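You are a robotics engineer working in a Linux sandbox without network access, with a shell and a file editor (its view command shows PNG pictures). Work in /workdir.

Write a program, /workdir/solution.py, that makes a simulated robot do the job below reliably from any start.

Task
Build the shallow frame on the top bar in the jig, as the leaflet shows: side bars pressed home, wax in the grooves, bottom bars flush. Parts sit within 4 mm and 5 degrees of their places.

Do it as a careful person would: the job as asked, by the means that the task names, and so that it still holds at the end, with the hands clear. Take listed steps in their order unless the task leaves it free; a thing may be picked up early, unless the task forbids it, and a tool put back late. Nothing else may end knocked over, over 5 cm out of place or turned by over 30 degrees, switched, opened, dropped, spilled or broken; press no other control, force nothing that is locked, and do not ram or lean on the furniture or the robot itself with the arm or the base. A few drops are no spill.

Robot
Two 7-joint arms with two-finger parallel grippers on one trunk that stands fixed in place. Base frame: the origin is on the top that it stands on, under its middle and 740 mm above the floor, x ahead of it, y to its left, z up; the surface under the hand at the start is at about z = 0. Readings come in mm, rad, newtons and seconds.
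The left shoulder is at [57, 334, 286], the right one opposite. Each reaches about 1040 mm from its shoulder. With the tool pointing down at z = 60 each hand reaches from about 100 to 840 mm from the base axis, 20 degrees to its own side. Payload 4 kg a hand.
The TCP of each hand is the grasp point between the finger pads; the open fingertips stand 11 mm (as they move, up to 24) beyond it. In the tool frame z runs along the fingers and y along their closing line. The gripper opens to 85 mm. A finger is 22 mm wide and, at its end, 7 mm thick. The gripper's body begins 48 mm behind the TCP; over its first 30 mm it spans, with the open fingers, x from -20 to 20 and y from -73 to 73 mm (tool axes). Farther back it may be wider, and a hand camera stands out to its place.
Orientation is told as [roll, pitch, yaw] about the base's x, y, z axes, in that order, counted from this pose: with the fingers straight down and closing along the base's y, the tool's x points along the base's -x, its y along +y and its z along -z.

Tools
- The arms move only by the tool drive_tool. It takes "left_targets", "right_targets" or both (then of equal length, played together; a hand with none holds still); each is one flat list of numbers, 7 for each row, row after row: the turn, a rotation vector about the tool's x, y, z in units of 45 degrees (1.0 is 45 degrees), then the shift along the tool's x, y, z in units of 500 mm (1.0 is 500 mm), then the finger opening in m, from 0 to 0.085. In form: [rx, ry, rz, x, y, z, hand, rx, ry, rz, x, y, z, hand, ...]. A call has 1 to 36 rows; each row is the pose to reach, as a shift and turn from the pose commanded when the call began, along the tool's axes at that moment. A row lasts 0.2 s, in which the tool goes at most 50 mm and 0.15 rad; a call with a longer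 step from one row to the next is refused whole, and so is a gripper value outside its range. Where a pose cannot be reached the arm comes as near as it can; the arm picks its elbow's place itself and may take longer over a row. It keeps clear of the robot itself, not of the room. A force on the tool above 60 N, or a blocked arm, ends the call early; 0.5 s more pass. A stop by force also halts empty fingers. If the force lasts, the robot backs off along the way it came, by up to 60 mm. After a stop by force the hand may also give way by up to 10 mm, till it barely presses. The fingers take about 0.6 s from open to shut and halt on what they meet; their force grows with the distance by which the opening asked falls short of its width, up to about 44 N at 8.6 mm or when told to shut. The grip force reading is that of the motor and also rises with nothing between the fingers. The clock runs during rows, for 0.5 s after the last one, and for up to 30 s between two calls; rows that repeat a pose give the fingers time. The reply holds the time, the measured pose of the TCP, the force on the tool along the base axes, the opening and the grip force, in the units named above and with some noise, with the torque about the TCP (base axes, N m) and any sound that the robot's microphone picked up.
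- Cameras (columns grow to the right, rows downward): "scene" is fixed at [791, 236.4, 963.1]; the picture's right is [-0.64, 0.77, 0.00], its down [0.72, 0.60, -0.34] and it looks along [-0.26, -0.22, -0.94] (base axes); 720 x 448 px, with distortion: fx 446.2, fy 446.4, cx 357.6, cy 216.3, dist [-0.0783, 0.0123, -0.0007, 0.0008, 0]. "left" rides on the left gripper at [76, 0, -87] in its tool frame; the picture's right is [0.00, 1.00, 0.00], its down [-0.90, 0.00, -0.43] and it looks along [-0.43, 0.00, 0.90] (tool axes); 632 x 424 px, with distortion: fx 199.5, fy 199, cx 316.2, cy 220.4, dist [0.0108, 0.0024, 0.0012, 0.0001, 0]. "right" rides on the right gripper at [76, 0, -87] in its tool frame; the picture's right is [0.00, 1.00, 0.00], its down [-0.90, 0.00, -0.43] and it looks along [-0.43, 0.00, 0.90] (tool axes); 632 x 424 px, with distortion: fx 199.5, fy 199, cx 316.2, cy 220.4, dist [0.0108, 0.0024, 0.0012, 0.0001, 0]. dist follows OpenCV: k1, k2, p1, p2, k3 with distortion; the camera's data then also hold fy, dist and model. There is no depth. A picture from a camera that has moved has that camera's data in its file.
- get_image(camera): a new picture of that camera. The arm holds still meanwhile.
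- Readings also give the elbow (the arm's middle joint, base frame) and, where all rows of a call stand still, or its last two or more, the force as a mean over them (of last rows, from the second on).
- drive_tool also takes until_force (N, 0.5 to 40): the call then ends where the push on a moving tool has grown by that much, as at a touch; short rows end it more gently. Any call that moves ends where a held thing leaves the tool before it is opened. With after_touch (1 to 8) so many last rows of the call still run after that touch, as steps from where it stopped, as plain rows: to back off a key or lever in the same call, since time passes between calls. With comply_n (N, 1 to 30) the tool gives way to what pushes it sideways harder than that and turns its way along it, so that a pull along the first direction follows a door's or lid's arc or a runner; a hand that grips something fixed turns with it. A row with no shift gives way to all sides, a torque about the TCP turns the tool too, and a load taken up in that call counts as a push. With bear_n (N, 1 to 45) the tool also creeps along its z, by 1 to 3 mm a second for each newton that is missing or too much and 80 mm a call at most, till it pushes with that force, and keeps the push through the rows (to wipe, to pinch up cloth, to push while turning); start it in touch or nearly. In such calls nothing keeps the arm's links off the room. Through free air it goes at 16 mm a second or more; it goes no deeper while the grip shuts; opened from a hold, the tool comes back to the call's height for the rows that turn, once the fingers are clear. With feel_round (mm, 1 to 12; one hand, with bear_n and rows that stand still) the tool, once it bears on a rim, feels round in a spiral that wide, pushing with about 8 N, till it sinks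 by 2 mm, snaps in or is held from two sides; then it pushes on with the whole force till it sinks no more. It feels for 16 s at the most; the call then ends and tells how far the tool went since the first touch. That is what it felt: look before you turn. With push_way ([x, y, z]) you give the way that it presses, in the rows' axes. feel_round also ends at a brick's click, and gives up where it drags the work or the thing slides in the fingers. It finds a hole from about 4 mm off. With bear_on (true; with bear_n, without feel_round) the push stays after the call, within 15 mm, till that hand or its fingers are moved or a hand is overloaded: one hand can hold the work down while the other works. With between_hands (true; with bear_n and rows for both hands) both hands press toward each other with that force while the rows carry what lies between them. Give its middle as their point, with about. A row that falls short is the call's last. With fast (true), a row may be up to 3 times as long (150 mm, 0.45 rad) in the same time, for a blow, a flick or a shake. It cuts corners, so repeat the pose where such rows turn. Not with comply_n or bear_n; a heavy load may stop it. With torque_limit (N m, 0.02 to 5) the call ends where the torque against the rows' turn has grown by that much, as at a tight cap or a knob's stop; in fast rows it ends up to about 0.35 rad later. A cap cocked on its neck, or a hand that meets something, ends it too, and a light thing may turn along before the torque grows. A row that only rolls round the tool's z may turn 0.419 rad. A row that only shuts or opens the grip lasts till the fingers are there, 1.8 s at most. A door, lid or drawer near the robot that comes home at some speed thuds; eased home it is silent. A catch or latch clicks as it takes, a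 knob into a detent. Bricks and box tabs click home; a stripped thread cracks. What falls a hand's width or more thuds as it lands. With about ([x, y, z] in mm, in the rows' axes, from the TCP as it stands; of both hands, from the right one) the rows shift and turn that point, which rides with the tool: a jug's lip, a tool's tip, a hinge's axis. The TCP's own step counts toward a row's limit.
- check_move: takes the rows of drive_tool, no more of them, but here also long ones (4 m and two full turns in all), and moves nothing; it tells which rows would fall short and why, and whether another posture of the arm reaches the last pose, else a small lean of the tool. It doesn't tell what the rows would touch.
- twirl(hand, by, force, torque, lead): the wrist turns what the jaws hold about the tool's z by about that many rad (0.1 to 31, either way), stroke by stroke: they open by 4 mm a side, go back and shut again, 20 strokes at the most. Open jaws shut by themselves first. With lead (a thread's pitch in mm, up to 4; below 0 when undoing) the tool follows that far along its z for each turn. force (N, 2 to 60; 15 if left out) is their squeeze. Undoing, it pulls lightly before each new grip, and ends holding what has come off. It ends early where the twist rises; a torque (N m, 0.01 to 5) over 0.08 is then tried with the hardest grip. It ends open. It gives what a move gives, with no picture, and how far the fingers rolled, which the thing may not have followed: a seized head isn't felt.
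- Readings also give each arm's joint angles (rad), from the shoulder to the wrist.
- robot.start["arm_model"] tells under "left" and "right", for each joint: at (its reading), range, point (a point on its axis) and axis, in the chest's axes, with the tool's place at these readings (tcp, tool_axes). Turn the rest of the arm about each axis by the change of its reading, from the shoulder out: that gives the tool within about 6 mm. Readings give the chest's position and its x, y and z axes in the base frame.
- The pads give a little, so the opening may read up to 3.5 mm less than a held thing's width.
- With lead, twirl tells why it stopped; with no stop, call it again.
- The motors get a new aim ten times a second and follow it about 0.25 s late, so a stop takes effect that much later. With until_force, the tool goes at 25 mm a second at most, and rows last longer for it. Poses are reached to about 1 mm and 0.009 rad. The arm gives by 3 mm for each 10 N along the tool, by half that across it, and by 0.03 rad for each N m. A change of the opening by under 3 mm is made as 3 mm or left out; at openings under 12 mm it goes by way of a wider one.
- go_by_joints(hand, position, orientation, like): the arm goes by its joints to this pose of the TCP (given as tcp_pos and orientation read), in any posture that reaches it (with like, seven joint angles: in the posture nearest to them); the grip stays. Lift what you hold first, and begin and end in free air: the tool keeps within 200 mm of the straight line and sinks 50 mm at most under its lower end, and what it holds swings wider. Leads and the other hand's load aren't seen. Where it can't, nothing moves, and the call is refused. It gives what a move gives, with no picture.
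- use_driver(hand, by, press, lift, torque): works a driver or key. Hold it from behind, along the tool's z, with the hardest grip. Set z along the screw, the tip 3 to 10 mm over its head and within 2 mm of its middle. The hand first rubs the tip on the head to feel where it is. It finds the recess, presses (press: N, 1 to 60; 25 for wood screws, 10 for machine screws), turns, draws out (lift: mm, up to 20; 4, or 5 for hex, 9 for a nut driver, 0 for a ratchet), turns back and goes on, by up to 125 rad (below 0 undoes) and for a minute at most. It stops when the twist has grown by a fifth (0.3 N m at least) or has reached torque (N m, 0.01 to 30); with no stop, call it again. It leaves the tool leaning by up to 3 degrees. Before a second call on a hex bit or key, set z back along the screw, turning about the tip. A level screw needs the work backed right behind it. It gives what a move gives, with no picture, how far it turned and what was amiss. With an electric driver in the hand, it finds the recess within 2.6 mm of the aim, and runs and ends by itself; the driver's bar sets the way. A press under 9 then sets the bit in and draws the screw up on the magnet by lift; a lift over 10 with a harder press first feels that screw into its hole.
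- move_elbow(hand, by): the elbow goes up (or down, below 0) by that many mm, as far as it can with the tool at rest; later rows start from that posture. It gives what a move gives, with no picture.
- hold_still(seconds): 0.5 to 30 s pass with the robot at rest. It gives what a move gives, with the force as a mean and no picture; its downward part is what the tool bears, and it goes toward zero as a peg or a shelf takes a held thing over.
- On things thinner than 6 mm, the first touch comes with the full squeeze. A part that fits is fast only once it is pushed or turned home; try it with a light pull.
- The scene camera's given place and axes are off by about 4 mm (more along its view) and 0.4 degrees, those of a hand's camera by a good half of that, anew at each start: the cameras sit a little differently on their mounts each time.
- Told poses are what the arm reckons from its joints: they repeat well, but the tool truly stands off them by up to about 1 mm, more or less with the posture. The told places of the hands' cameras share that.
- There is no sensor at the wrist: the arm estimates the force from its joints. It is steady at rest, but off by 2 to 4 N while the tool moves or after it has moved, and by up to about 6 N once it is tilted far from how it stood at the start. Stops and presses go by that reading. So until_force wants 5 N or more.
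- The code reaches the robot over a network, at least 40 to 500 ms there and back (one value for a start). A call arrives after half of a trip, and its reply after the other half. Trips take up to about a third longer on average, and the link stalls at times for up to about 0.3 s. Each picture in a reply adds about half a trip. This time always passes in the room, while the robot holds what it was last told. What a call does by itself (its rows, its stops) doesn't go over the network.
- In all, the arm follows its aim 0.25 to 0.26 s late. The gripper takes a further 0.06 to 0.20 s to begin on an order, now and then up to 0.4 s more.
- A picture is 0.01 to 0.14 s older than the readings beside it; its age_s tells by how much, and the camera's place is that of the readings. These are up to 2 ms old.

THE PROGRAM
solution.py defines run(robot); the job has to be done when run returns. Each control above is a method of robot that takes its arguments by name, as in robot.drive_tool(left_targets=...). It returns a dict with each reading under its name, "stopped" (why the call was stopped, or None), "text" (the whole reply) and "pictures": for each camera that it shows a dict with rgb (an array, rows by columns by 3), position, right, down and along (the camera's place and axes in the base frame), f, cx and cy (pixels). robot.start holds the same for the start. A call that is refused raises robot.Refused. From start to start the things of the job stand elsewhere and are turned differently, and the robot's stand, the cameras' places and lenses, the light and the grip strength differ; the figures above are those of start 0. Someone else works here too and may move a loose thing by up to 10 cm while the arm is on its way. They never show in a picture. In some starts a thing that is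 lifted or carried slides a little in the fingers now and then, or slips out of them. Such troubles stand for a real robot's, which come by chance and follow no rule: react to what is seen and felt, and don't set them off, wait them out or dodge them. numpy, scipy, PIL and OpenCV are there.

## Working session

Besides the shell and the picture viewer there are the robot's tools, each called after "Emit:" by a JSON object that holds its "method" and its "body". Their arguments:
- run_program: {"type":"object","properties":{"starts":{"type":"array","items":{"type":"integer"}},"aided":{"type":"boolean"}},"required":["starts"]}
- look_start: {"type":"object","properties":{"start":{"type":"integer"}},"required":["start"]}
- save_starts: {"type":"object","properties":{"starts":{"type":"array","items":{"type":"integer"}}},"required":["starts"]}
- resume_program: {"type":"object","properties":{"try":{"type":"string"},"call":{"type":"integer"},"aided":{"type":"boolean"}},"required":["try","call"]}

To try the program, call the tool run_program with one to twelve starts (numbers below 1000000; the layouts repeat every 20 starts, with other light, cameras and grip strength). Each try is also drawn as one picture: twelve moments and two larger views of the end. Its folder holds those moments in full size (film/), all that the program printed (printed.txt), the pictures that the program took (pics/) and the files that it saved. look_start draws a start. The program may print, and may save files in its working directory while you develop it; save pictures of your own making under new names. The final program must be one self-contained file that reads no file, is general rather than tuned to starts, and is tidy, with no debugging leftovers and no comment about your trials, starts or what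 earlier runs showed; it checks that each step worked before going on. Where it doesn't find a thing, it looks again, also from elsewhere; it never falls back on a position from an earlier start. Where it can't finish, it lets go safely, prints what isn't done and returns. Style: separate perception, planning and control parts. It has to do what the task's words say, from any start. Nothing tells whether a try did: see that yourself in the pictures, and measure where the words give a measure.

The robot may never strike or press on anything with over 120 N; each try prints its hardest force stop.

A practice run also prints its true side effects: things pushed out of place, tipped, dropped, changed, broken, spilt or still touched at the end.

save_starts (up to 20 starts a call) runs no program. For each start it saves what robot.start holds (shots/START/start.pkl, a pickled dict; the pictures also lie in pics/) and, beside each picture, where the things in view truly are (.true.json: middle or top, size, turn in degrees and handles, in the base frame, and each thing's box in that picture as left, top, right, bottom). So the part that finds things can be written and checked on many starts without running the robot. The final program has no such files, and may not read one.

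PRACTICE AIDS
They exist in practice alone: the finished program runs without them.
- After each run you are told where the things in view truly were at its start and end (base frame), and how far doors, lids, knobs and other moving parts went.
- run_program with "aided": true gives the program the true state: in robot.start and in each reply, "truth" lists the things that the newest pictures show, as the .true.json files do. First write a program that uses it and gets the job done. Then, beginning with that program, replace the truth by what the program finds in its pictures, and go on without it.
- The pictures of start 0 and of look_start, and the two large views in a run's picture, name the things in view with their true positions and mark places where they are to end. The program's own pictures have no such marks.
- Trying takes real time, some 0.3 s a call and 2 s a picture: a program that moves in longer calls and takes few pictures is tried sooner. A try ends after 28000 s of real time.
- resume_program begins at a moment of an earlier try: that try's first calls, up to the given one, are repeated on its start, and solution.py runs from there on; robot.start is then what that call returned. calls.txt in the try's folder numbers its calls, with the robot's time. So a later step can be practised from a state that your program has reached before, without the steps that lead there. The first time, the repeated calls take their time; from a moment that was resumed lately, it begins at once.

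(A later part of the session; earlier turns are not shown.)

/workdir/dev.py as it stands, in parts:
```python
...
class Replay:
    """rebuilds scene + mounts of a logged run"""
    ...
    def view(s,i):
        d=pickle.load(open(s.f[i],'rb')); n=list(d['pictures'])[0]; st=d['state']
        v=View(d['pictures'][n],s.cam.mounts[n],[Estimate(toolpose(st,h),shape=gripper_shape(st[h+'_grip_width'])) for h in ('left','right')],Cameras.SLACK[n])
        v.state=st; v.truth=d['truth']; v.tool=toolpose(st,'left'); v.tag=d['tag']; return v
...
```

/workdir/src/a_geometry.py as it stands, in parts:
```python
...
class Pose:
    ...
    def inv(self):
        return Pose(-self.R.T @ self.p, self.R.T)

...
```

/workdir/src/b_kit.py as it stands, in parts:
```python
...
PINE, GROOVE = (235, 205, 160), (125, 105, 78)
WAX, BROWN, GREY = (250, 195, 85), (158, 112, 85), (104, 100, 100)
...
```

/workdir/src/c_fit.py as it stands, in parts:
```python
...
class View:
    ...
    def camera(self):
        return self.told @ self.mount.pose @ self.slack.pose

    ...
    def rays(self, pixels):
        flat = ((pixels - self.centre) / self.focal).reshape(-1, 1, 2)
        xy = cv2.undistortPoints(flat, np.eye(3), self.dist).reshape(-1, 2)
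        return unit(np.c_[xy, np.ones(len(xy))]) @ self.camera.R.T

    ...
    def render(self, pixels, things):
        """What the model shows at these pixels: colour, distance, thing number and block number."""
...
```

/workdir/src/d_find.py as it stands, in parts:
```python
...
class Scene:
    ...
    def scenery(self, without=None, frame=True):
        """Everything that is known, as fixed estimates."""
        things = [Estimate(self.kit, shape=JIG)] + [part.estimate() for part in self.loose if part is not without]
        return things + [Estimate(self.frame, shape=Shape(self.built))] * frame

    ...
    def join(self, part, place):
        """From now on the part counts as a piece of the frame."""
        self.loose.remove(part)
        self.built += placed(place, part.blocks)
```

Emit:
{"method": "run_program", "body": {"starts": [0], "aided": true}}

```text
start 0: the program ran to its end; ended at 0 s after 3 calls; force stops 0; side effects: none; picture: runs/027_start0/film.png
truly, at the start (base frame, mm): wax foundation sheet middle [580.0, -37.0, 70.0], turned 180.0 degrees; frame bottom bar middle [623.0, 159.0, 4.0], turned 170.0 degrees; frame bottom bar middle [579.0, 78.0, 18.0], turned -177.0 degrees; frame side bar middle [815.0, -35.0, 78.0], turned -90.0 degrees; frame side bar middle [345.0, -35.0, 78.0], turned -90.0 degrees; leaflet middle [491.0, -237.0, 133.0], turned 177.0 degrees; frame top bar middle [580.0, 32.0, 23.0], turned 180.0 degrees
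truly, at the end (base frame, mm): wax foundation sheet middle [580.0, -37.0, 70.0], turned 180.0 degrees; frame bottom bar middle [623.0, 159.0, 4.0], turned 170.0 degrees; frame bottom bar middle [579.0, 78.0, 18.0], turned -177.0 degrees; frame side bar middle [815.0, -35.0, 78.0], turned -90.0 degrees; frame side bar middle [345.0, -35.0, 78.0], turned -90.0 degrees; leaflet middle [491.0, -237.0, 133.0], turned 177.0 degrees; frame top bar middle [580.0, 32.0, 23.0], turned 180.0 degrees
ictures': {}}
{'stopped': None, 'text': 'left hand would fall short: row 1, 2 (row 1: joint 6 at its end (1 is at the shoulder); short by 474.0 mm and 0.0 rad; another posture of the arm reaches the last pose)', 'left hand would fall short': 'row 1, 2 (row 1: joint 6 at its end (1 is at the shoulder); short by 474.0 mm and 0.0 rad; another posture of the arm reaches the last pose)', 'truth': [{'name': 'wax foundation sheet', 'centre': [580.0, -37.0, 70.0], 'size': [343.0, 2.0, 124.0], 'yaw': 180.0, 'tilt': 1, 'foot_top_z': [8.0, 132.0]}, {'name': 'frame bottom bar', 'centre': [623.0, 159.0, 4.0], 'size': [356.0, 8.0, 8.0], 'yaw': 170.0, 'tilt': 0, 'foot_top_z': [0.0, 8.0]}, {'name': 'frame bottom bar', 'centre': [579.0, 78.0, 18.0], 'size': [356.0, 8.0, 8.0], 'yaw': -177.0, 'tilt': 0, 'foot_top_z': [14.0, 22.0]}, {'name': 'frame side bar', 'centre': [815.0, -35.0, 78.0], 'size': [9.0, 34.0, 140.0], 'yaw': -90.0, 'tilt': 0, 'foot_top_z': [8.0, 148.0]}, {'name': 'frame side bar', 'centre': [345.0, -35.0, 78.0], 'size': [9.0, 34.0, 140.0], 'yaw': -90.0, 'tilt': 0, 'foot_top_z': [8.0, 148.0]}, {'name': 'leaflet', 'centre': [491.0, -237.0, 133.0], 'size': [420.0, 193.0, 265.0], 'yaw': 177.0, 'tilt': 0, 'foot_top_z': [0.0, 265.0]}, {'name': 'frame top bar', 'centre': [580.0, 32.0, 23.0],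 'size': [432.0, 22.0, 18.0], 'yaw': 180.0, 'tilt': 0, 'foot_top_z': [14.0, 32.0]}], 'pictures': {}}
{'stopped': None, 'text': 'every row is in reach', 'every row is in reach': '', 'truth': [{'name': 'wax foundation sheet', 'centre': [580.0, -37.0, 70.0], 'size': [343.0, 2.0, 124.0], 'yaw': 180.0, 'tilt': 1, 'foot_top_z': [8.0, 132.0]}, {'name': 'frame bottom bar', 'centre': [623.0, 159.0, 4.0], 'size': [356.0, 8.0, 8.0], 'yaw': 170.0, 'tilt': 0, 'foot_top_z': [0.0, 8.0]}, {'name': 'frame bottom bar', 'centre': [579.0, 78.0, 18.0], 'size': [356.0, 8.0, 8.0], 'yaw': -177.0, 'tilt': 0, 'foot_top_z': [14.0, 22.0]}, {'name': 'frame side bar', 'centre': [815.0, -35.0, 78.0], 'size': [9.0, 34.0, 140.0], 'yaw': -90.0, 'tilt': 0, 'foot_top_z': [8.0, 148.0]}, {'name': 'frame side bar', 'centre': [345.0, -35.0, 78.0], 'size': [9.0, 34.0, 140.0], 'yaw': -90.0, 'tilt': 0, 'foot_top_z': [8.0, 148.0]}, {'name': 'leaflet', 'centre': [491.0, -237.0, 133.0], 'size': [420.0, 193.0, 265.0], 'yaw': 177.0, 'tilt': 0, 'foot_top_z': [0.0, 265.0]}, {'name': 'frame top bar', 'centre': [580.0, 32.0, 23.0], 'size': [432.0, 22.0, 18.0], 'yaw': 180.0, 'tilt': 0, 'foot_top_z': [14.0, 32.0]}], 'pictures': {}}
```

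```bash
cd /workdir && cat > t11.py <<'EOF'
from dev import *
for run in ['026_start%d'%i for i in (1,2,3,9,13,14,16,17,19)]:
    R=Replay(run); s=R.scene
    for i in (1,3):
        v=R.view(i); px=np.stack(np.meshgrid(np.arange(0,v.size[0],2.),np.arange(0,v.size[1],2.)),-1)
        col,dist,own,num=v.render(px,s.scenery())
        L=np.log(cv2.GaussianBlur(v.rgb.astype(np.float32),(0,0),0.8)[::2,::2]+3); ch=L[...,::2]-L[...,1:2]
        P=v.camera.p+v.rays(px.reshape(-1,2)).reshape(px.shape[:2]+(3,))*dist[...,None]; K=s.kit.inv(P)
        ratio=np.nan_to_num(col[...,1]/col[...,0]); out=[]
        for nm,c in (('table',GREY),('pine',PINE),('jig',BROWN),('wax',WAX)):
            m=(abs(ratio-c[1]/c[0])<0.005)&(abs(K[...,0])<300)&(abs(K[...,1]-30)<150); m=cv2.erode(m.astype(np.uint8),np.ones((2,2)))>0
            a=ch[m]; out.append('%s %s±%s L%.2f'%(nm,np.median(a,0).round(2),(np.subtract(*np.percentile(a,[95,5],0))/2).round(2),np.median(L[...,1][m])) if len(a) else nm)
        print(run[4:],i,' '.join(out))
EOF
python t11.py
```

```text
start1 1 table [-0.02  0.02]±[0.02 0.02] L4.84 pine [ 0.04 -0.11]±[0.07 0.05] L5.21 jig [ 0.11 -0.12]±[0.05 0.08] L4.66 wax [ 0.11 -0.35]±[0.02 0.05] L4.86
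start1 3 table [-0.    0.01]±[0.02 0.03] L4.87 pine [ 0.01 -0.1 ]±[0.04 0.05] L5.51 jig [ 0.17 -0.16]±[0.05 0.06] L4.91 wax [ 0.15 -0.44]±[0.02 0.06] L5.27
start2 1 table [ 0.07 -0.06]±[0.02 0.02] L4.72 pine [ 0.13 -0.2 ]±[0.03 0.03] L5.21 jig [ 0.2 -0.2]±[0.08 0.09] L4.66 wax [ 0.2  -0.38]±[0.01 0.04] L4.73
start2 3 table [ 0.07 -0.06]±[0.02 0.02] L4.44 pine [ 0.14 -0.22]±[0.02 0.02] L5.16 jig [ 0.23 -0.21]±[0.06 0.07] L4.47 wax [ 0.23 -0.49]±[0.01 0.06] L4.86
start3 1 table [ 0.06 -0.06]±[0.02 0.03] L4.68 pine [ 0.11 -0.2 ]±[0.05 0.03] L5.22 jig [ 0.2 -0.2]±[0.07 0.09] L4.56 wax [ 0.19 -0.42]±[0.02 0.05] L4.71
start3 3 table [-0.01 -0.03]±[0.02 0.02] L4.71 pine [ 0.05 -0.19]±[0.03 0.02] L5.43 jig [ 0.17 -0.2 ]±[0.05 0.07] L4.76 wax [ 0.16 -0.49]±[0.02 0.06] L5.13
start9 1 table [ 0.06 -0.06]±[0.02 0.02] L4.54 pine [ 0.12 -0.21]±[0.04 0.04] L5.08 jig [ 0.18 -0.18]±[0.07 0.1 ] L4.43 wax [ 0.19 -0.4 ]±[0.02 0.05] L4.59
start9 3 table [ 0.07 -0.06]±[0.02 0.02] L4.68 pine [ 0.12 -0.23]±[0.05 0.03] L5.41 jig [ 0.23 -0.22]±[0.06 0.08] L4.75 wax [ 0.23 -0.49]±[0.02 0.07] L5.09
start13 1 table [ 0.07 -0.06]±[0.02 0.03] L4.70 pine [ 0.12 -0.19]±[0.07 0.05] L5.13 jig [ 0.2  -0.19]±[0.08 0.09] L4.54 wax [ 0.2  -0.41]±[0.04 0.06] L4.72
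start13 3 table [ 0.06 -0.03]±[0.02 0.02] L4.68 pine [ 0.11 -0.19]±[0.04 0.02] L5.36 jig [ 0.24 -0.2 ]±[0.06 0.07] L4.70 wax [ 0.23 -0.49]±[0.02 0.07] L5.08
start14 1 table [ 0.06 -0.01]±[0.02 0.02] L4.59 pine [ 0.13 -0.15]±[0.04 0.04] L4.98 jig [ 0.18 -0.12]±[0.08 0.09] L4.46 wax [ 0.18 -0.28]±[0.02 0.05] L4.54
start14 3 table [ 0.07 -0.05]±[0.02 0.02] L4.62 pine [ 0.14 -0.21]±[0.02 0.03] L5.31 jig [ 0.23 -0.2 ]±[0.06 0.07] L4.64 wax [ 0.23 -0.48]±[0.02 0.07] L5.03
start16 1 table [ 0.02 -0.01]±[0.01 0.02] L4.76 pine [ 0.07 -0.14]±[0.03 0.03] L5.28 jig [ 0.14 -0.13]±[0.06 0.08] L4.66 wax [ 0.14 -0.33]±[0.01 0.04] L4.79
start16 3 table [0.03 0.01]±[0.02 0.02] L4.56 pine [ 0.1  -0.14]±[0.01 0.02] L5.26 jig [ 0.19 -0.14]±[0.05 0.07] L4.60 wax [ 0.18 -0.4 ]±[0.01 0.06] L4.93
start17 1 table [ 0.03 -0.04]±[0.02 0.03] L4.63 pine [ 0.06 -0.17]±[0.04 0.04] L5.18 jig [ 0.17 -0.18]±[0.06 0.08] L4.54 wax [ 0.16 -0.43]±[0.03 0.06] L4.70
start17 3 table [ 0.03 -0.03]±[0.02 0.03] L4.59 pine [ 0.07 -0.17]±[0.04 0.02] L5.31 jig [ 0.2  -0.21]±[0.06 0.07] L4.65 wax [ 0.18 -0.48]±[0.02 0.07] L4.98
start19 1 table [ 0.07 -0.05]±[0.02 0.02] L4.72 pine [ 0.13 -0.19]±[0.03 0.04] L5.23 jig [ 0.18 -0.15]±[0.08 0.1 ] L4.60 wax [ 0.18 -0.32]±[0.02 0.05] L4.69
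start19 3 table [ 0.1  -0.07]±[0.02 0.02] L4.54 pine [ 0.18 -0.24]±[0.02 0.03] L5.23 jig [ 0.26 -0.21]±[0.06 0.08] L4.57 wax [ 0.26 -0.49]±[0.01 0.07] L4.91
```

```bash
cd /workdir && ls && wc -l src/* && cat mk.sh && cat src/a_geometry.py src/b_kit.py
```

```text
__pycache__
body.py
cam.py
dev.py
ed.py
grid.py
kin.py
lib0.py
mk.sh
mont.py
pics
proto.py
res.py
runs
shots
solution.py
src
src_v1
start0
t1.py
t10.py
t11.py
t2.py
t3.py
t4.py
t5.py
t6.py
t7.py
t8.py
t9.py
tab.py
tail.py
v
x_check.py
  118 src/a_geometry.py
   77 src/b_kit.py
  269 src/c_fit.py
  183 src/d_find.py
   77 src/e_plan.py
  132 src/f_control.py
  381 src/g_job.py
 1237 total
#!/bin/bash
# mk.sh [verbosity | final]
cd /workdir; cat src/[a-z]_*.py > solution.py
if [ "$1" != final ]; then sed "s/VERBOSE_/${1:-1}/" tail.py >> solution.py; [ -n "$2" ] && cat $2 >> solution.py; fi
python -m py_compile solution.py && echo built
"""Builds a shallow beehive frame on the top bar that lies in the jig.

Parts: geometry, the model of the kit, perception, planning, control, the job.
Lengths are in mm; angles are in degrees unless a name says otherwise.
"""
import itertools

import cv2
import numpy as np
from scipy.ndimage import gaussian_filter1d
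from scipy.spatial.transform import Rotation


# ======================================================================
# Geometry
# ======================================================================

X, Y, Z = np.eye(3)


def turn(axis, degrees):
    """Rotation matrix about a unit axis."""
    return Rotation.from_rotvec(np.radians(degrees) * np.asarray(axis, float)).as_matrix()


def turn_vector(matrix):
    """Rotation vector of a matrix, in degrees."""
    return np.degrees(Rotation.from_matrix(matrix).as_rotvec())


def unit(vectors):
    return vectors / np.linalg.norm(vectors, axis=-1, keepdims=True)


class Pose:
    """A rigid transform. `a @ b` chains two of them, `a(points)` maps points."""

    def __init__(self, p=(0, 0, 0), R=None):
        self.p = np.array(p, float)
        self.R = np.eye(3) if R is None else np.array(R, float)

    def __call__(self, points):
        return np.asarray(points, float) @ self.R.T + self.p

    def __matmul__(self, other):
        return Pose(self(other.p), self.R @ other.R)

    @property
    def inv(self):
        return Pose(-self.R.T @ self.p, self.R.T)

    def moved(self, shift):
        """The same pose shifted along the outer axes."""
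        return Pose(self.p + shift, self.R)

    def ahead(self, distance):
        """The same pose shifted along its own z."""
        return self.moved(self.R[:, 2] * distance)


def between(a, b, share):
    """The pose that lies this share of the way from a to b."""
    way = turn_vector(a.R.T @ b.R) * share
    return Pose(a.p + share * (b.p - a.p), a.R @ Rotation.from_rotvec(np.radians(way)).as_matrix())


class Shape:
    """A union of convex blocks, each with eight corners and a colour."""

    BITS = np.array(list(itertools.product((0, 1), repeat=3)))
    EDGES = np.array([(a, b) for a, b in itertools.combinations(range(8), 2) if a ^ b in (1, 2, 4)])

    def __init__(self, blocks):
        self.corners = np.array([corners for corners, _ in blocks], float)
        self.colours = np.array([colour for _, colour in blocks], float)
        normals, offsets = [], []
        for axis, side in itertools.product(range(3), (0, 1)):
            face = self.corners[:, self.BITS[:, axis] == side]
            normal = unit(np.cross(face[:, 3] - face[:, 0], face[:, 2] - face[:, 1]))
            outward = face.mean(1) - self.corners.mean(1)
            normal *= np.sign((normal * outward).sum(1, keepdims=True))
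            normals.append(normal)
            offsets.append((normal * face.mean(1)).sum(1))
        self.normals, self.offsets = np.stack(normals, 1), np.stack(offsets, 1)

    def cast(self, origin, rays):
        """First hit of each ray: distance (inf for none), block number and face normal."""
        distance = np.full(len(rays), np.inf)
        number, normal = np.zeros(len(rays), int), np.zeros((len(rays), 3))
        for i, (normals, offsets) in enumerate(zip(self.normals, self.offsets)):
            slope = normals @ rays.T + 1e-12
            t = (offsets - normals @ origin)[:, None] / slope
            entry = np.where(slope < 0, t, -np.inf)
            near, far = entry.max(0), np.where(slope > 0, t, np.inf).min(0)
            hit = np.flatnonzero((near < far) & (near > 0) & (near < distance))
            distance[hit], number[hit] = near[hit], i
            normal[hit] = normals[entry[:, hit].argmax(0)]
        return distance, number, normal


def block(colour, x, y, z, x_top=None, y_top=None):
    """An upright block; its top may have other bounds than its bottom."""
    xs, ys = (x, x_top or x), (y, y_top or y)
    return np.array([(xs[k][i], ys[k][j], z[k]) for i, j, k in Shape.BITS], float), colour


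def mirrored(axis, blocks):
    """The blocks together with their mirror images."""
    return blocks + [(corners * (1 - 2 * axis), colour) for corners, colour in blocks]


def placed(pose, blocks):
    return [(pose(corners), colour) for corners, colour in blocks]


def span(half):
    return -half, half


# ======================================================================
# Model of the kit and of the gripper
# ======================================================================
# The kit's frame has its origin on the table under the middle of the jig,
# x along the top bar, away from the robot, and the wax rack on its -y side.

PINE, GROOVE = (235, 205, 160), (125, 105, 78)
WAX, BROWN, GREY = (250, 195, 85), (158, 112, 85), (104, 100, 100)
UNKNOWN = (np.nan,) * 3

JIG_TOP, LUG_TOP, BODY_TOP = 14.0, 24.0, 32.0
TOP_LENGTH, TOP_WIDTH, NECK_X = 432.0, 22.0, 173.5
SIDE_LENGTH, SIDE_WIDTH, SIDE_THICKNESS = 140.0, 28.0, 9.0
FRAME_TOP = JIG_TOP + SIDE_LENGTH
WAX_LENGTH, WAX_HEIGHT, WAX_THICKNESS, WAX_HOME = 343.0, 124.0, 2.0, 26.0
BAR_LENGTH, BAR_WIDTH, SLOT_Y = 356.0, 8.0, 6.0

NEAR, FAR = -1, 1
HOLDERS = {end: Pose((235 * end, -67, 8), turn(Z, 90 * end)) for end in (NEAR, FAR)}
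NECKS = {end: Pose((NECK_X * end, 0, JIG_TOP)) for end in (NEAR, FAR)}
RACK = Pose((0, -67, 8))
WAX_PLACE = Pose((0, 0, WAX_HOME))
SLOTS = {side: Pose((0, SLOT_Y * side, FRAME_TOP - BAR_WIDTH / 2)) for side in (-1, 1)}

JIG_BLOCKS = (
    [block(BROWN, span(246), span(30), (0, JIG_TOP)),
     block(BROWN, span(110), (57, 73), (0, 5)),
     block(BROWN, span(118), (-79, -55), (0, 8))]
    + mirrored(Y, [block(BROWN, span(30), (11.5, 26), (JIG_TOP, 21))]
               + mirrored(X, [block(BROWN, (100, 150), (11.5, 26), (JIG_TOP, 21))]))
    + mirrored(X, [block(BROWN, (216.5, 228), span(14), (JIG_TOP, 21)),
                   block(BROWN, (110, 130), (33, 97), (0, JIG_TOP)),
                   block(BROWN, (200, 270), (-81, -53), (0, 8)),
                   block(BROWN, (211, 259), (-80, -54), (8, 35))])
    + placed(RACK, mirrored(Y, [block(BROWN, span(100), (1.7, 8), (0, 27))])))

TOP_BLOCKS = (
    [block(PINE, span(168.7), span(11), (JIG_TOP, WAX_HOME - 0.2)),
     block(GROOVE, span(168.7), span(2.6), (WAX_HOME - 0.2, WAX_HOME))]
    + mirrored(Y, [block(PINE, span(168.7), (2.6, 11), (WAX_HOME - 0.2, BODY_TOP))])
    + mirrored(X, [block(PINE, (168.7, 178.3), span(8), (JIG_TOP, LUG_TOP)),
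                   block(PINE, (178.3, 216), span(11), (JIG_TOP, LUG_TOP))]))

SIDE_BLOCKS = (
    [block(GROOVE, span(1.5), span(1.4), (10, 132)),
     block(PINE, span(1.5), span(1.9), (132, SIDE_LENGTH))]
    + mirrored(Y, [block(PINE, span(4.5), (8.5, 17), (0.6, 10), y_top=(8, 17)),
                   block(PINE, span(4.5), (1.4, 17), (10, 49)),
                   block(PINE, span(4.5), (1.4, 17), (49, 62), y_top=(1.4, 14)),
                   block(PINE, span(4.5), (1.4, 14), (62, 127)),
                   block(PINE, span(4.5), (1.4, 14), (127, 132), y_top=(2.6, 14)),
                   block(PINE, span(4.5), (10.1, 14), (132, SIDE_LENGTH), y_top=(10.7, 14))]))

WAX_BLOCKS = [block(WAX, span(WAX_LENGTH / 2), span(WAX_THICKNESS / 2), (0, WAX_HEIGHT))]
BAR_BLOCKS = [block(PINE, span(BAR_LENGTH / 2), span(BAR_WIDTH / 2), span(BAR_WIDTH / 2))]

JIG, TOP_BAR, SIDE_BAR = Shape(JIG_BLOCKS), Shape(TOP_BLOCKS), Shape(SIDE_BLOCKS)
WAX_SHEET, BOTTOM_BAR = Shape(WAX_BLOCKS), Shape(BAR_BLOCKS)
LAID_OUT = Shape(TOP_BLOCKS + placed(RACK, WAX_BLOCKS)
                 + placed(HOLDERS[NEAR], SIDE_BLOCKS) + placed(HOLDERS[FAR], SIDE_BLOCKS))

FINGERTIP = 24.0
HAND_SHADOW = Shape([block(UNKNOWN, (24, 25), span(20), (-75, -5))])


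def gripper_shape(opening):
    """A generous outline of the gripper in the tool frame: it hides what lies behind it."""
    inner = opening / 2
    tip = np.interp(opening, (20, 50, 85), (FINGERTIP, 21, 11)) + 1.5
    return Shape([block(UNKNOWN, span(21), span(48), (-200, -49)),
                  block(UNKNOWN, span(40), span(48), (-200, -64))] + mirrored(Y, [
        block(UNKNOWN, span(12), (inner, inner + 17), (tip - 24, tip), y_top=(inner, inner + 10)),
        block(UNKNOWN, span(20), (inner, 75), (-75, tip - 40),
              x_top=span(16), y_top=(inner, inner + 34)),
        block(UNKNOWN, span(15), (inner, inner + 26), (tip - 40, tip - 24), y_top=(inner, inner + 17))]))
```

```bash
cd /workdir && cat src/c_fit.py src/d_find.py
```

```text
# ======================================================================
# Perception: fitting models to the edges in pictures
# ======================================================================

OPPONENT = np.array([[0.58, 0.58, 0.58], [1.1, 0.0, -1.1], [-0.7, 1.4, -0.7]])
PROFILE_STEP = 0.3
TEMPLATE = (np.arange(8) - 3.5) * 2 * PROFILE_STEP


class Estimate:
    """A pose that a fit may change, within `sigma`: mm along and degrees about its own axes."""

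    def __init__(self, pose, sigma=(0,) * 6, shape=None, pivot=(0, 0, 0)):
        self.prior, self.shape, self.pivot = pose, shape, np.array(pivot, float)
        self.sigma = np.array(sigma, float) * np.repeat((1, np.pi / 180), 3)
        self.delta = np.zeros(6)
        self.expected = self.matched = 0.0

    @property
    def pose(self):
        R = Rotation.from_rotvec(self.delta[3:]).as_matrix()
        return self.prior @ Pose(self.delta[:3] + self.pivot - R @ self.pivot, R)

    @property
    def free(self):
        return self.sigma.any()

    @property
    def support(self):
        """The share of its visible edges that the last fit found in the pictures."""
        return self.matched / max(self.expected, 1.0)

    def jacobian(self, points):
        """How points that ride with this pose move per unit of each of its six parameters."""
        pose = self.pose
        lever = points - pose(self.pivot)
        axes = pose.R.T
        shifts = np.broadcast_to(axes, (len(points), 3, 3))
        return np.concatenate([shifts, np.cross(axes, lever[:, None])], 1)


class View:
    """A picture, its camera, and the grippers that may stand in the way."""

    def __init__(self, picture, mount, grippers, slack=(0,) * 6):
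        self.rgb = np.asarray(picture["rgb"])
        self.image = cv2.GaussianBlur(self.rgb.astype(np.float32), (0, 0), 0.6) @ OPPONENT.T.astype(np.float32)
        axes = np.array([picture["right"], picture["down"], picture["along"]], float).T
        self.told = Pose(picture["position"], Rotation.from_matrix(axes).as_matrix())
        self.focal = np.array([picture["f"], picture.get("fy", picture["f"])], float)
        self.centre = np.array([picture["cx"], picture["cy"]], float)
        self.dist = np.array(picture.get("dist", np.zeros(5)), float)
        self.size = np.array(self.rgb.shape[1::-1])
        self.mount, self.grippers = mount, grippers
        self.slack = Estimate(Pose(), slack)

    @property
    def camera(self):
        return self.told @ self.mount.pose @ self.slack.pose

    def project(self, points):
        """Pixel places of points; those behind the camera or far aside land outside the picture."""
        local = self.camera.inv(points)
        xy = np.clip(local[..., :2] / np.maximum(local[..., 2:], 1e-3), -2.2, 2.2)
        x, y = xy[..., 0], xy[..., 1]
        k1, k2, p1, p2, k3 = self.dist
        r2 = x * x + y * y
        radial = 1 + r2 * (k1 + r2 * (k2 + r2 * k3))
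        bent = np.stack([x * radial + 2 * p1 * x * y + p2 * (r2 + 2 * x * x),
                         y * radial + 2 * p2 * x * y + p1 * (r2 + 2 * y * y)], -1)
        return np.where(local[..., 2:] > 5, bent * self.focal + self.centre, -1e3)

    def rays(self, pixels):
        flat = ((pixels - self.centre) / self.focal).reshape(-1, 1, 2)
        xy = cv2.undistortPoints(flat, np.eye(3), self.dist).reshape(-1, 2)
        return unit(np.c_[xy, np.ones(len(xy))]) @ self.camera.R.T

    def inside(self, pixels, margin=0):
        return ((pixels >= margin) & (pixels <= self.size - 1 - margin)).all(-1)

    def render(self, pixels, things):
        """What the model shows at these pixels: colour, distance, thing number and block number."""
        origin, rays = self.camera.p, self.rays(pixels)
        distance = np.where(rays[:, 2] < -0.05, origin[2] / np.maximum(-rays[:, 2], 0.05), 1e4)
        colour = np.tile(np.array(GREY, float), (len(rays), 1))
        owner, number = np.full(len(rays), -1), np.zeros(len(rays), int)
        for i, thing in enumerate(list(things) + self.grippers):
            pose = thing.pose
            reach, hit_block, normal = thing.shape.cast(pose.inv(origin), rays @ pose.R)
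            hit = reach < distance
            shade = np.interp(normal[hit] @ pose.R[2], (-1, 0, 0.3, 0.8), (0.4, 0.66, 0.69, 1))
            colour[hit] = thing.shape.colours[hit_block[hit]] * shade[:, None]
            distance[hit], owner[hit], number[hit] = reach[hit], i, hit_block[hit]
        shape = pixels.shape[:-1]
        return colour.reshape(shape + (3,)), distance.reshape(shape), owner.reshape(shape), number.reshape(shape)


class EdgeSamples:
    """Points on the edges of a thing that a view should show, with the colour steps across them."""

    SPACING = 4.0

    def __init__(self, view, things, index):
        self.view, self.thing = view, things[index]
        self._spread()
        if len(self.local):
            self._keep_visible(things, index)
        if len(self.local):
            self._predict_steps(things)

    def _keep(self, mask):
        for name in ("local", "tangent", "edge"):
            setattr(self, name, getattr(self, name)[mask])

    def _spread(self):
        ends = self.thing.shape.corners[:, Shape.EDGES].reshape(-1, 2, 3)
        world = self.thing.pose(ends)
        length = np.linalg.norm(ends[:, 1] - ends[:, 0], axis=1)
        depth = np.maximum(self.view.camera.inv(world)[..., 2].mean(1), 80)
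        count = np.clip(np.ceil(length * self.view.focal[0] / depth / self.SPACING), 2, 40).astype(int)
        self.edge = np.repeat(np.arange(len(ends)), count)
        share = np.concatenate([(np.arange(n) + 1) / (n + 1) for n in count])[:, None]
        along = (ends[:, 1] - ends[:, 0])[self.edge]
        self.local, self.tangent = ends[self.edge, 0] + share * along, unit(along)
        _, pixels, _, scale = self.locate()
        self._keep(self.view.inside(pixels, 6) & (scale * length[self.edge] > 3))

    def _keep_visible(self, things, index):
        world, pixels, across, _ = self.locate()
        sides = pixels[:, None] + across[:, None] * np.array([-0.15, 0.15])[:, None]
        colour, distance, owner, number = self.view.render(sides, things)
        gap = distance - np.linalg.norm(world - self.view.camera.p, axis=1)[:, None]
        own = (owner == index) & (number == (self.edge // len(Shape.EDGES))[:, None]) & (abs(gap) < 2)
        with np.errstate(invalid="ignore"):
            contrast = np.linalg.norm(colour[:, 1] - colour[:, 0], axis=1) > 15
        self._keep(own.any(1) & (gap > -2).all(1) & contrast)

    def _predict_steps(self, things):
        _, pixels, across, _ = self.locate()
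        colour = self.view.render(pixels[:, None] + across[:, None] * TEMPLATE[:, None], things)[0]
        steps = np.diff(colour @ OPPONENT.T, axis=1)
        known = np.nan_to_num(np.linalg.norm(steps, axis=(1, 2))) > 15
        self._keep(known)
        self.steps = steps[known]
        self.contrast = np.linalg.norm(self.steps, axis=(1, 2))
        self.weight = np.minimum(1, 6 / np.bincount(self.edge, minlength=1)[self.edge]) ** 0.6
        self.trust = self.weight * np.minimum(self.contrast / 100, 1)

    def locate(self):
        """World points, their pixels, the unit normals of the edges there, and pixels per mm along them."""
        pose = self.thing.pose
        world = pose(self.local)
        pixels = self.view.project(world)
        along = self.view.project(pose(self.local + 0.1 * self.tangent)) - pixels
        scale = np.linalg.norm(along, axis=1) + 1e-9
        return world, pixels, along[:, ::-1] * (1, -1) / scale[:, None], 10 * scale

    def responses(self, radius):
        """How strongly the picture shows each point's colour steps, at every offset within the radius."""
        _, pixels, across, _ = self.locate()
        half = int(np.ceil(radius / PROFILE_STEP))
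        offsets = np.arange(-half - 8, half + 9) * PROFILE_STEP
        profile = 0
        for aside in (-1.0, 0.0, 1.0):
            start = pixels + aside * across[:, ::-1] * (1, -1)
            at = (start[:, None] + across[:, None] * offsets[:, None]).astype(np.float32)
            profile = profile + cv2.remap(self.view.image, at, None, cv2.INTER_CUBIC,
                                          borderMode=cv2.BORDER_REPLICATE) / 3
        slope = (profile[:, 4:] - profile[:, :-4]) * 2.2
        return sum(np.einsum("nkc,nc->nk", slope[:, 2 * j:2 * j + 2 * half + 1], self.steps[:, j])
                   for j in range(self.steps.shape[1])) / self.contrast[:, None]

    def match(self, radius):
        """Offset to the best edge in the picture within the radius, and its strength."""
        response = self.responses(radius)
        left, mid, right = response[:, :-2], response[:, 1:-1], response[:, 2:]
        shifts = (np.arange(mid.shape[1]) - mid.shape[1] // 2) * PROFILE_STEP
        merit = np.where((mid > left) & (mid >= right), mid, 0) * np.exp(-(shifts / radius) ** 2)
        rows, best = np.arange(len(mid)), merit.argmax(1)
        left, mid, right = left[rows, best], mid[rows, best], right[rows, best]
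        fine = np.clip(0.5 * (right - left) / np.maximum(2 * mid - left - right, 1e-6), -1, 1)
        return shifts[best] + fine * PROFILE_STEP, np.where(merit[rows, best] > 0, mid, 0)

    def jacobians(self):
        """Pixels across the edge per unit of each parameter, for every estimate that bears on it."""
        world, pixels, across, _ = self.locate()
        moved = self.view.project(world[:, None] + 0.05 * np.eye(3)) - pixels[:, None]
        gradient = np.einsum("nak,nk->na", moved, across) / 0.05
        camera = Estimate(self.view.camera).jacobian(world)
        seen = -np.einsum("npa,na->np", camera, gradient)
        own = np.einsum("npa,na->np", self.thing.jacobian(world), gradient)
        return (self.thing, own), (self.view.mount, seen), (self.view.slack, seen)


def fit(views, things, scenery=(), radii=(5, 3, 2, 1.5), cameras=True):
    """Moves the free estimates till the edges of the things lie on those in the pictures."""
    world = list(things) + list(scenery)
    candidates = list(things)
    if cameras:
        candidates += [view.slack for view in views] + [view.mount for view in views]
    free = [estimate for estimate in dict.fromkeys(candidates) if estimate.free]
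    column = {estimate: 6 * i for i, estimate in enumerate(free)}
    sigma = np.concatenate([estimate.sigma for estimate in free] + [np.zeros(0)])
    for stage, radius in enumerate(radii):
        if stage in (0, 2):
            groups = [EdgeSamples(view, world, i) for view in views for i in range(len(things))]
            groups = [group for group in groups if len(group.local)]
        for thing in things:
            thing.expected = thing.matched = 0.0
        if not groups:
            return
        blocks, offsets, weights = [], [], []
        for group in groups:
            offset, strength = group.match(radius)
            found = strength > np.maximum(0.15 * group.contrast, 5)
            group.thing.expected += group.trust.sum()
            group.thing.matched += (group.trust * found * np.exp(-(offset / 0.8) ** 4)).sum()
            rows = np.zeros((len(offset), len(sigma)))
            for estimate, jacobian in group.jacobians():
                if estimate in column:
                    rows[:, column[estimate]:column[estimate] + 6] = jacobian
            noise = 0.2 + 10 / np.maximum(np.minimum(strength, group.contrast), 1)
            blocks.append(rows * sigma)
            offsets.append(offset)
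            weights.append(found * group.weight / noise ** 2)
        if free:
            scaled = np.concatenate([estimate.delta for estimate in free]) / np.maximum(sigma, 1e-12)
            step = robust_step(np.vstack(blocks), np.concatenate(offsets), np.concatenate(weights), scaled, radius)
            for estimate in free:
                estimate.delta = estimate.delta + (step * sigma)[column[estimate]:column[estimate] + 6]


def robust_step(rows, offsets, weights, state, radius):
    """Least-squares step under a unit Gaussian prior that lets go of outliers bit by bit."""
    step = np.zeros(len(state))
    for scale in np.geomspace(radius, 0.5, 8):
        weighted = rows.T * (weights / (1 + ((offsets - rows @ step) / scale) ** 2) ** 2)
        step = np.linalg.solve(weighted @ rows + np.eye(len(state)), weighted @ offsets - state)
    return step


def search(views, guess, scenery, reach=15):
    """Moves a guess, within its bounds, to where most of its edges meet edges in the pictures."""
    groups = [EdgeSamples(view, [guess, *scenery], 0) for view in views]
    groups = [group for group in groups if len(group.local)]
    if not groups:
        return
    table = np.vstack([np.tanh(np.maximum(group.responses(reach), 0) / (0.4 * group.contrast[:, None]))
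                       * group.trust[:, None] for group in groups])
    rows = np.vstack([group.jacobians()[0][1] for group in groups]) * guess.sigma / PROFILE_STEP
    random = np.random.default_rng(0)
    leaders = np.zeros((30, 6))
    for spread, blur in ((1.2, 4), (0.5, 2.5), (0.25, 1), (0.12, 0.1)):
        states = np.vstack([leaders, np.repeat(leaders, 50, 0) + spread * random.normal(size=(50 * len(leaders), 6))])
        columns = np.clip(np.rint(states @ rows.T).astype(int) + table.shape[1] // 2, 0, table.shape[1] - 1)
        score = gaussian_filter1d(table, blur)[np.arange(len(table)), columns].sum(1) - 0.3 * (states ** 2).sum(1)
        leaders = states[np.argsort(-score)[:len(leaders)]]
    guess.delta = leaders[0] * guess.sigma


def best_fit(views, guesses, scenery):
    """Fits each guess at a thing's pose, and gives the one that the pictures bear out best."""
    for guess in guesses:
        search(views, guess, scenery)
        fit(views, [guess], scenery, radii=(2, 1.5), cameras=False)
    best = max(guesses, key=lambda guess: guess.support)
    fit(views, [best], scenery, radii=(2, 1.5), cameras=False)
    return best


# ======================================================================
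# Perception: finding long pale strips of wood on the table
# ======================================================================

MAP_STEP = 2.0
MAP_X, MAP_Y = np.arange(50, 1000, MAP_STEP), np.arange(-350, 450, MAP_STEP)
RIDGE_CAP = 0.3


def overhead_map(view, height, known=()):
    """Log brightness of a level plane as if seen from above; NaN where known things hide it."""
    coarse = np.stack(np.meshgrid(*(np.arange(2.5, size, 6) for size in view.size)), -1)
    hidden = (view.render(coarse, known)[2] >= 0).astype(np.uint8)
    hidden = cv2.resize(hidden, None, fx=6, fy=6, interpolation=cv2.INTER_NEAREST)
    brightness = np.log(view.rgb[..., 1:].mean(2, dtype=np.float32) + 5)
    rows, columns = np.minimum(hidden.shape, brightness.shape)
    brightness[:rows, :columns][hidden[:rows, :columns] > 0] = np.nan
    points = np.stack(np.meshgrid(MAP_X, MAP_Y, [height]), -1)[:, :, 0]
    return cv2.remap(brightness, view.project(points).astype(np.float32), None, cv2.INTER_LINEAR,
                     borderMode=cv2.BORDER_CONSTANT, borderValue=np.nan)


def find_strips(overhead, length, width, yaws, count):
    """The level poses, best first, at which a strip of this size is paler than both its flanks."""
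    size = overhead.shape[::-1]
    core, flank = max(int(width / MAP_STEP) - 2, 1) | 1, int(width / 2 / MAP_STEP) + 4
    found = []
    for yaw in yaws:
        warp = cv2.getRotationMatrix2D((size[0] / 2, size[1] / 2), yaw, 1)
        turned = cv2.warpAffine(overhead, warp, size, borderValue=np.nan)
        middle = cv2.filter2D(turned, -1, np.full((core, 1), 1 / core))
        ridge = middle - np.fmax(np.roll(turned, flank, 0), np.roll(turned, -flank, 0))
        ridge = np.nan_to_num(np.clip(ridge / RIDGE_CAP, -0.3, 1), nan=0.3)
        score = cv2.blur(ridge, (int(length / MAP_STEP), 3), borderType=cv2.BORDER_CONSTANT)
        for _ in range(count):
            row, column = np.unravel_index(score.argmax(), score.shape)
            at = cv2.invertAffineTransform(warp) @ (column, row, 1) * MAP_STEP + (MAP_X[0], MAP_Y[0])
            found.append((score[row, column], Pose((*at, 0), turn(Z, yaw))))
            score[max(row - flank, 0):row + flank] = 0
    strips = []
    for score, pose in sorted(found, key=lambda entry: -entry[0]):
        if score > 0.5 and all(abs(other.inv(pose.p)[1]) > width + 4 for other in strips):
            strips.append(pose)
    return strips[:count]


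def resting_pose(pose, supports):
    """How a bottom bar that lies along this pose's x comes to rest on the table and the supports."""
    along = np.linspace(-BAR_LENGTH / 2, BAR_LENGTH / 2, 90)
    level = Pose(pose.p * (1, 1, 0), turn(Z, np.degrees(np.arctan2(pose.R[1, 0], pose.R[0, 0]))))
    sky = level.p + 1e6 * Z
    floor = np.zeros(len(along))
    for thing, aside in itertools.product(supports, (-2.5, 2.5)):
        rays = unit(level(along[:, None] * X + aside * Y) - sky)
        floor = np.maximum(floor, 1e6 - thing.shape.cast(thing.pose.inv(sky), rays @ thing.pose.R)[0])
    half = len(along) // 2
    slope = (floor[half:] - floor[:half, None]) / (along[half:] - along[:half, None])
    middle = floor[half:] - slope * along[half:]
    best = np.unravel_index(middle.argmax(), middle.shape)
    return level @ Pose((0, 0, middle[best] + BAR_WIDTH / 2), turn(Y, -np.degrees(np.arctan(slope[best]))))


# ======================================================================
# Perception: what is known of the things on the table
# ======================================================================

SURE, SURE_OF_BAR = 0.45, 0.7


class Part:
    """A part of the frame and where it was last seen."""

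    def __init__(self, name, blocks, pose):
        self.name, self.blocks, self.shape, self.pose = name, blocks, Shape(blocks), pose

    def estimate(self, sigma=(0,) * 6):
        return Estimate(self.pose, sigma, self.shape)


class Scene:
    """The jig, the frame as far as it is built, and the loose parts, kept up to date from views."""

    def __init__(self, kit):
        self.kit = self.frame = kit
        self.built = list(TOP_BLOCKS)
        self.side_bars = {end: Part("side bar", SIDE_BLOCKS, kit @ HOLDERS[end]) for end in HOLDERS}
        self.wax = Part("wax sheet", WAX_BLOCKS, kit @ RACK)
        self.loose = [self.wax, *self.side_bars.values()]

    @classmethod
    def find(cls, view):
        """The scene whose top bar, side bars and wax show in the view, or None."""
        scenes = []
        for kit in find_strips(overhead_map(view, BODY_TOP - 2), TOP_LENGTH, TOP_WIDTH, np.arange(-45, 46, 1.5), 3):
            guesses = [Estimate(kit @ Pose(shift * X), (5, 5, 3, 0.4, 0.4, 1), LAID_OUT) for shift in (0, -8, 8)]
            best = best_fit([view], guesses, [Estimate(kit, shape=JIG)])
            level = Pose(best.pose.p * (1, 1, 0), turn(Z, turn_vector(best.pose.R)[2]))
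            scenes.append((best.support, level))
        support, kit = max(scenes, key=lambda entry: entry[0], default=(0, None))
        return cls(kit) if support > SURE else None

    def survey(self, views):
        """Fits the kit and the cameras' mounts together; tells whether all the parts are there."""
        mounts, jig, fits = [view.mount for view in views], Estimate(self.kit, shape=JIG), []
        for shift in (0 * X, 4 * (X + Y), 4 * (X - Y), -4 * (X + Y), -4 * (X - Y)):
            for estimate in mounts + [view.slack for view in views]:
                estimate.delta = np.zeros(6)
            whole = Estimate(self.kit.moved(shift), (6, 6, 0, 0, 0, 1), LAID_OUT)
            fit(views, [whole], [jig], radii=(8, 5, 3, 2))
            fits.append((whole, [mount.delta for mount in mounts]))
        whole, deltas = max(fits, key=lambda entry: entry[0].support)
        for view, delta in zip(views, deltas):
            view.mount.delta, view.slack.delta = delta, np.zeros(6)
        self.__init__(whole.pose)
        top = Estimate(self.kit, (3, 3, 0, 0, 0, 0.5), TOP_BAR)
        parts = [part.estimate((2, 2, 0, 1.5, 0.7, 1)) for part in self.loose]
        fit(views, [top] + parts, [Estimate(self.kit, shape=JIG)], radii=(4, 3, 2, 1.5))
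        self.kit = self.frame = top.pose
        for part, estimate in zip(self.loose, parts):
            part.pose = estimate.pose
        self.supports = [estimate.support for estimate in [top] + parts]
        return min(estimate.support for estimate in [top] + parts) > SURE

    def scenery(self, without=None, frame=True):
        """Everything that is known, as fixed estimates."""
        things = [Estimate(self.kit, shape=JIG)] + [part.estimate() for part in self.loose if part is not without]
        return things + [Estimate(self.frame, shape=Shape(self.built))] * frame

    def locate_frame(self, views):
        """Updates the frame, which has play in the jig and rocks once it has side bars."""
        rock = 1.0 if len(self.built) > len(TOP_BLOCKS) else 0.0
        frame = Estimate(self.kit, (0.8, 0.8, 0.2, rock, 0.05, 0.1), Shape(self.built), JIG_TOP * Z)
        fit(views, [frame], self.scenery(frame=False), radii=(4, 3, 2, 1.5))
        self.frame = frame.pose
        self.supports = frame.support
        return frame.support > SURE

    def locate(self, views, part, guesses, sigma, pivot=(0, 0, 0), screens=()):
        """Updates a part from the best of several guesses at its pose; tells whether it was seen."""
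        estimates = [Estimate(guess, sigma, part.shape, pivot) for guess in guesses]
        best = best_fit(views, estimates, self.scenery(without=part) + list(screens))
        seen = best.support > (SURE_OF_BAR if part.blocks is BAR_BLOCKS else SURE)
        if seen:
            part.pose = best.pose
        return seen

    def locate_held(self, views, part, tool):
        """Updates a part in the fingers, where it may have slid down and turned about the closing line."""
        guesses = [part.pose.moved(-drop * Z) for drop in (0, 4, 9, 15, 21, 27, 33)]
        swing = np.maximum(2 * abs(part.pose.R.T @ tool.R[:, 1]), 0.5)
        return self.locate(views, part, guesses, (1.5, 1.5, 3, *swing), part.pose.inv(tool.p),
                           [Estimate(tool, shape=HAND_SHADOW)])

    def find_bottom_bars(self, views):
        """Looks for the bottom bars that lie about, afresh, and gives them as parts."""
        self.loose = [part for part in self.loose if part.blocks is not BAR_BLOCKS]
        supports, bars = self.scenery(), []
        for view in views:
            overhead = overhead_map(view, JIG_TOP, self.scenery()[1:])
            for strip in find_strips(overhead, BAR_LENGTH, BAR_WIDTH, np.arange(-60, 61, 1.0), 3):
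                bar = Part("bottom bar", BAR_BLOCKS, strip)
                if self.locate_lying(views, bar, supports, (0, -8, 8)) and not any(
                        np.linalg.norm(bar.pose.p - other.pose.p) < BAR_WIDTH / 2 for other in bars):
                    bars.append(bar)
                    self.loose.append(bar)
        return bars

    def locate_lying(self, views, bar, supports, shifts=(0,)):
        """Updates a bottom bar that lies on the table or on the supports."""
        rough = [resting_pose(bar.pose @ Pose(shift * X), supports) for shift in shifts]
        return (self.locate(views, bar, rough, (4, 4, 3, 0, 1, 1))
                and self.locate(views, bar, [resting_pose(bar.pose, supports)], (2, 2, 0.3, 0, 0.1, 0.5)))

    def error(self, part, place, points):
        """How far these points of a part are from where they belong, along the frame's axes."""
        return (self.frame.inv @ part.pose)(points) - place(points)

    def join(self, part, place):
        """From now on the part counts as a piece of the frame."""
        self.loose.remove(part)
        self.built += placed(place, part.blocks)
```

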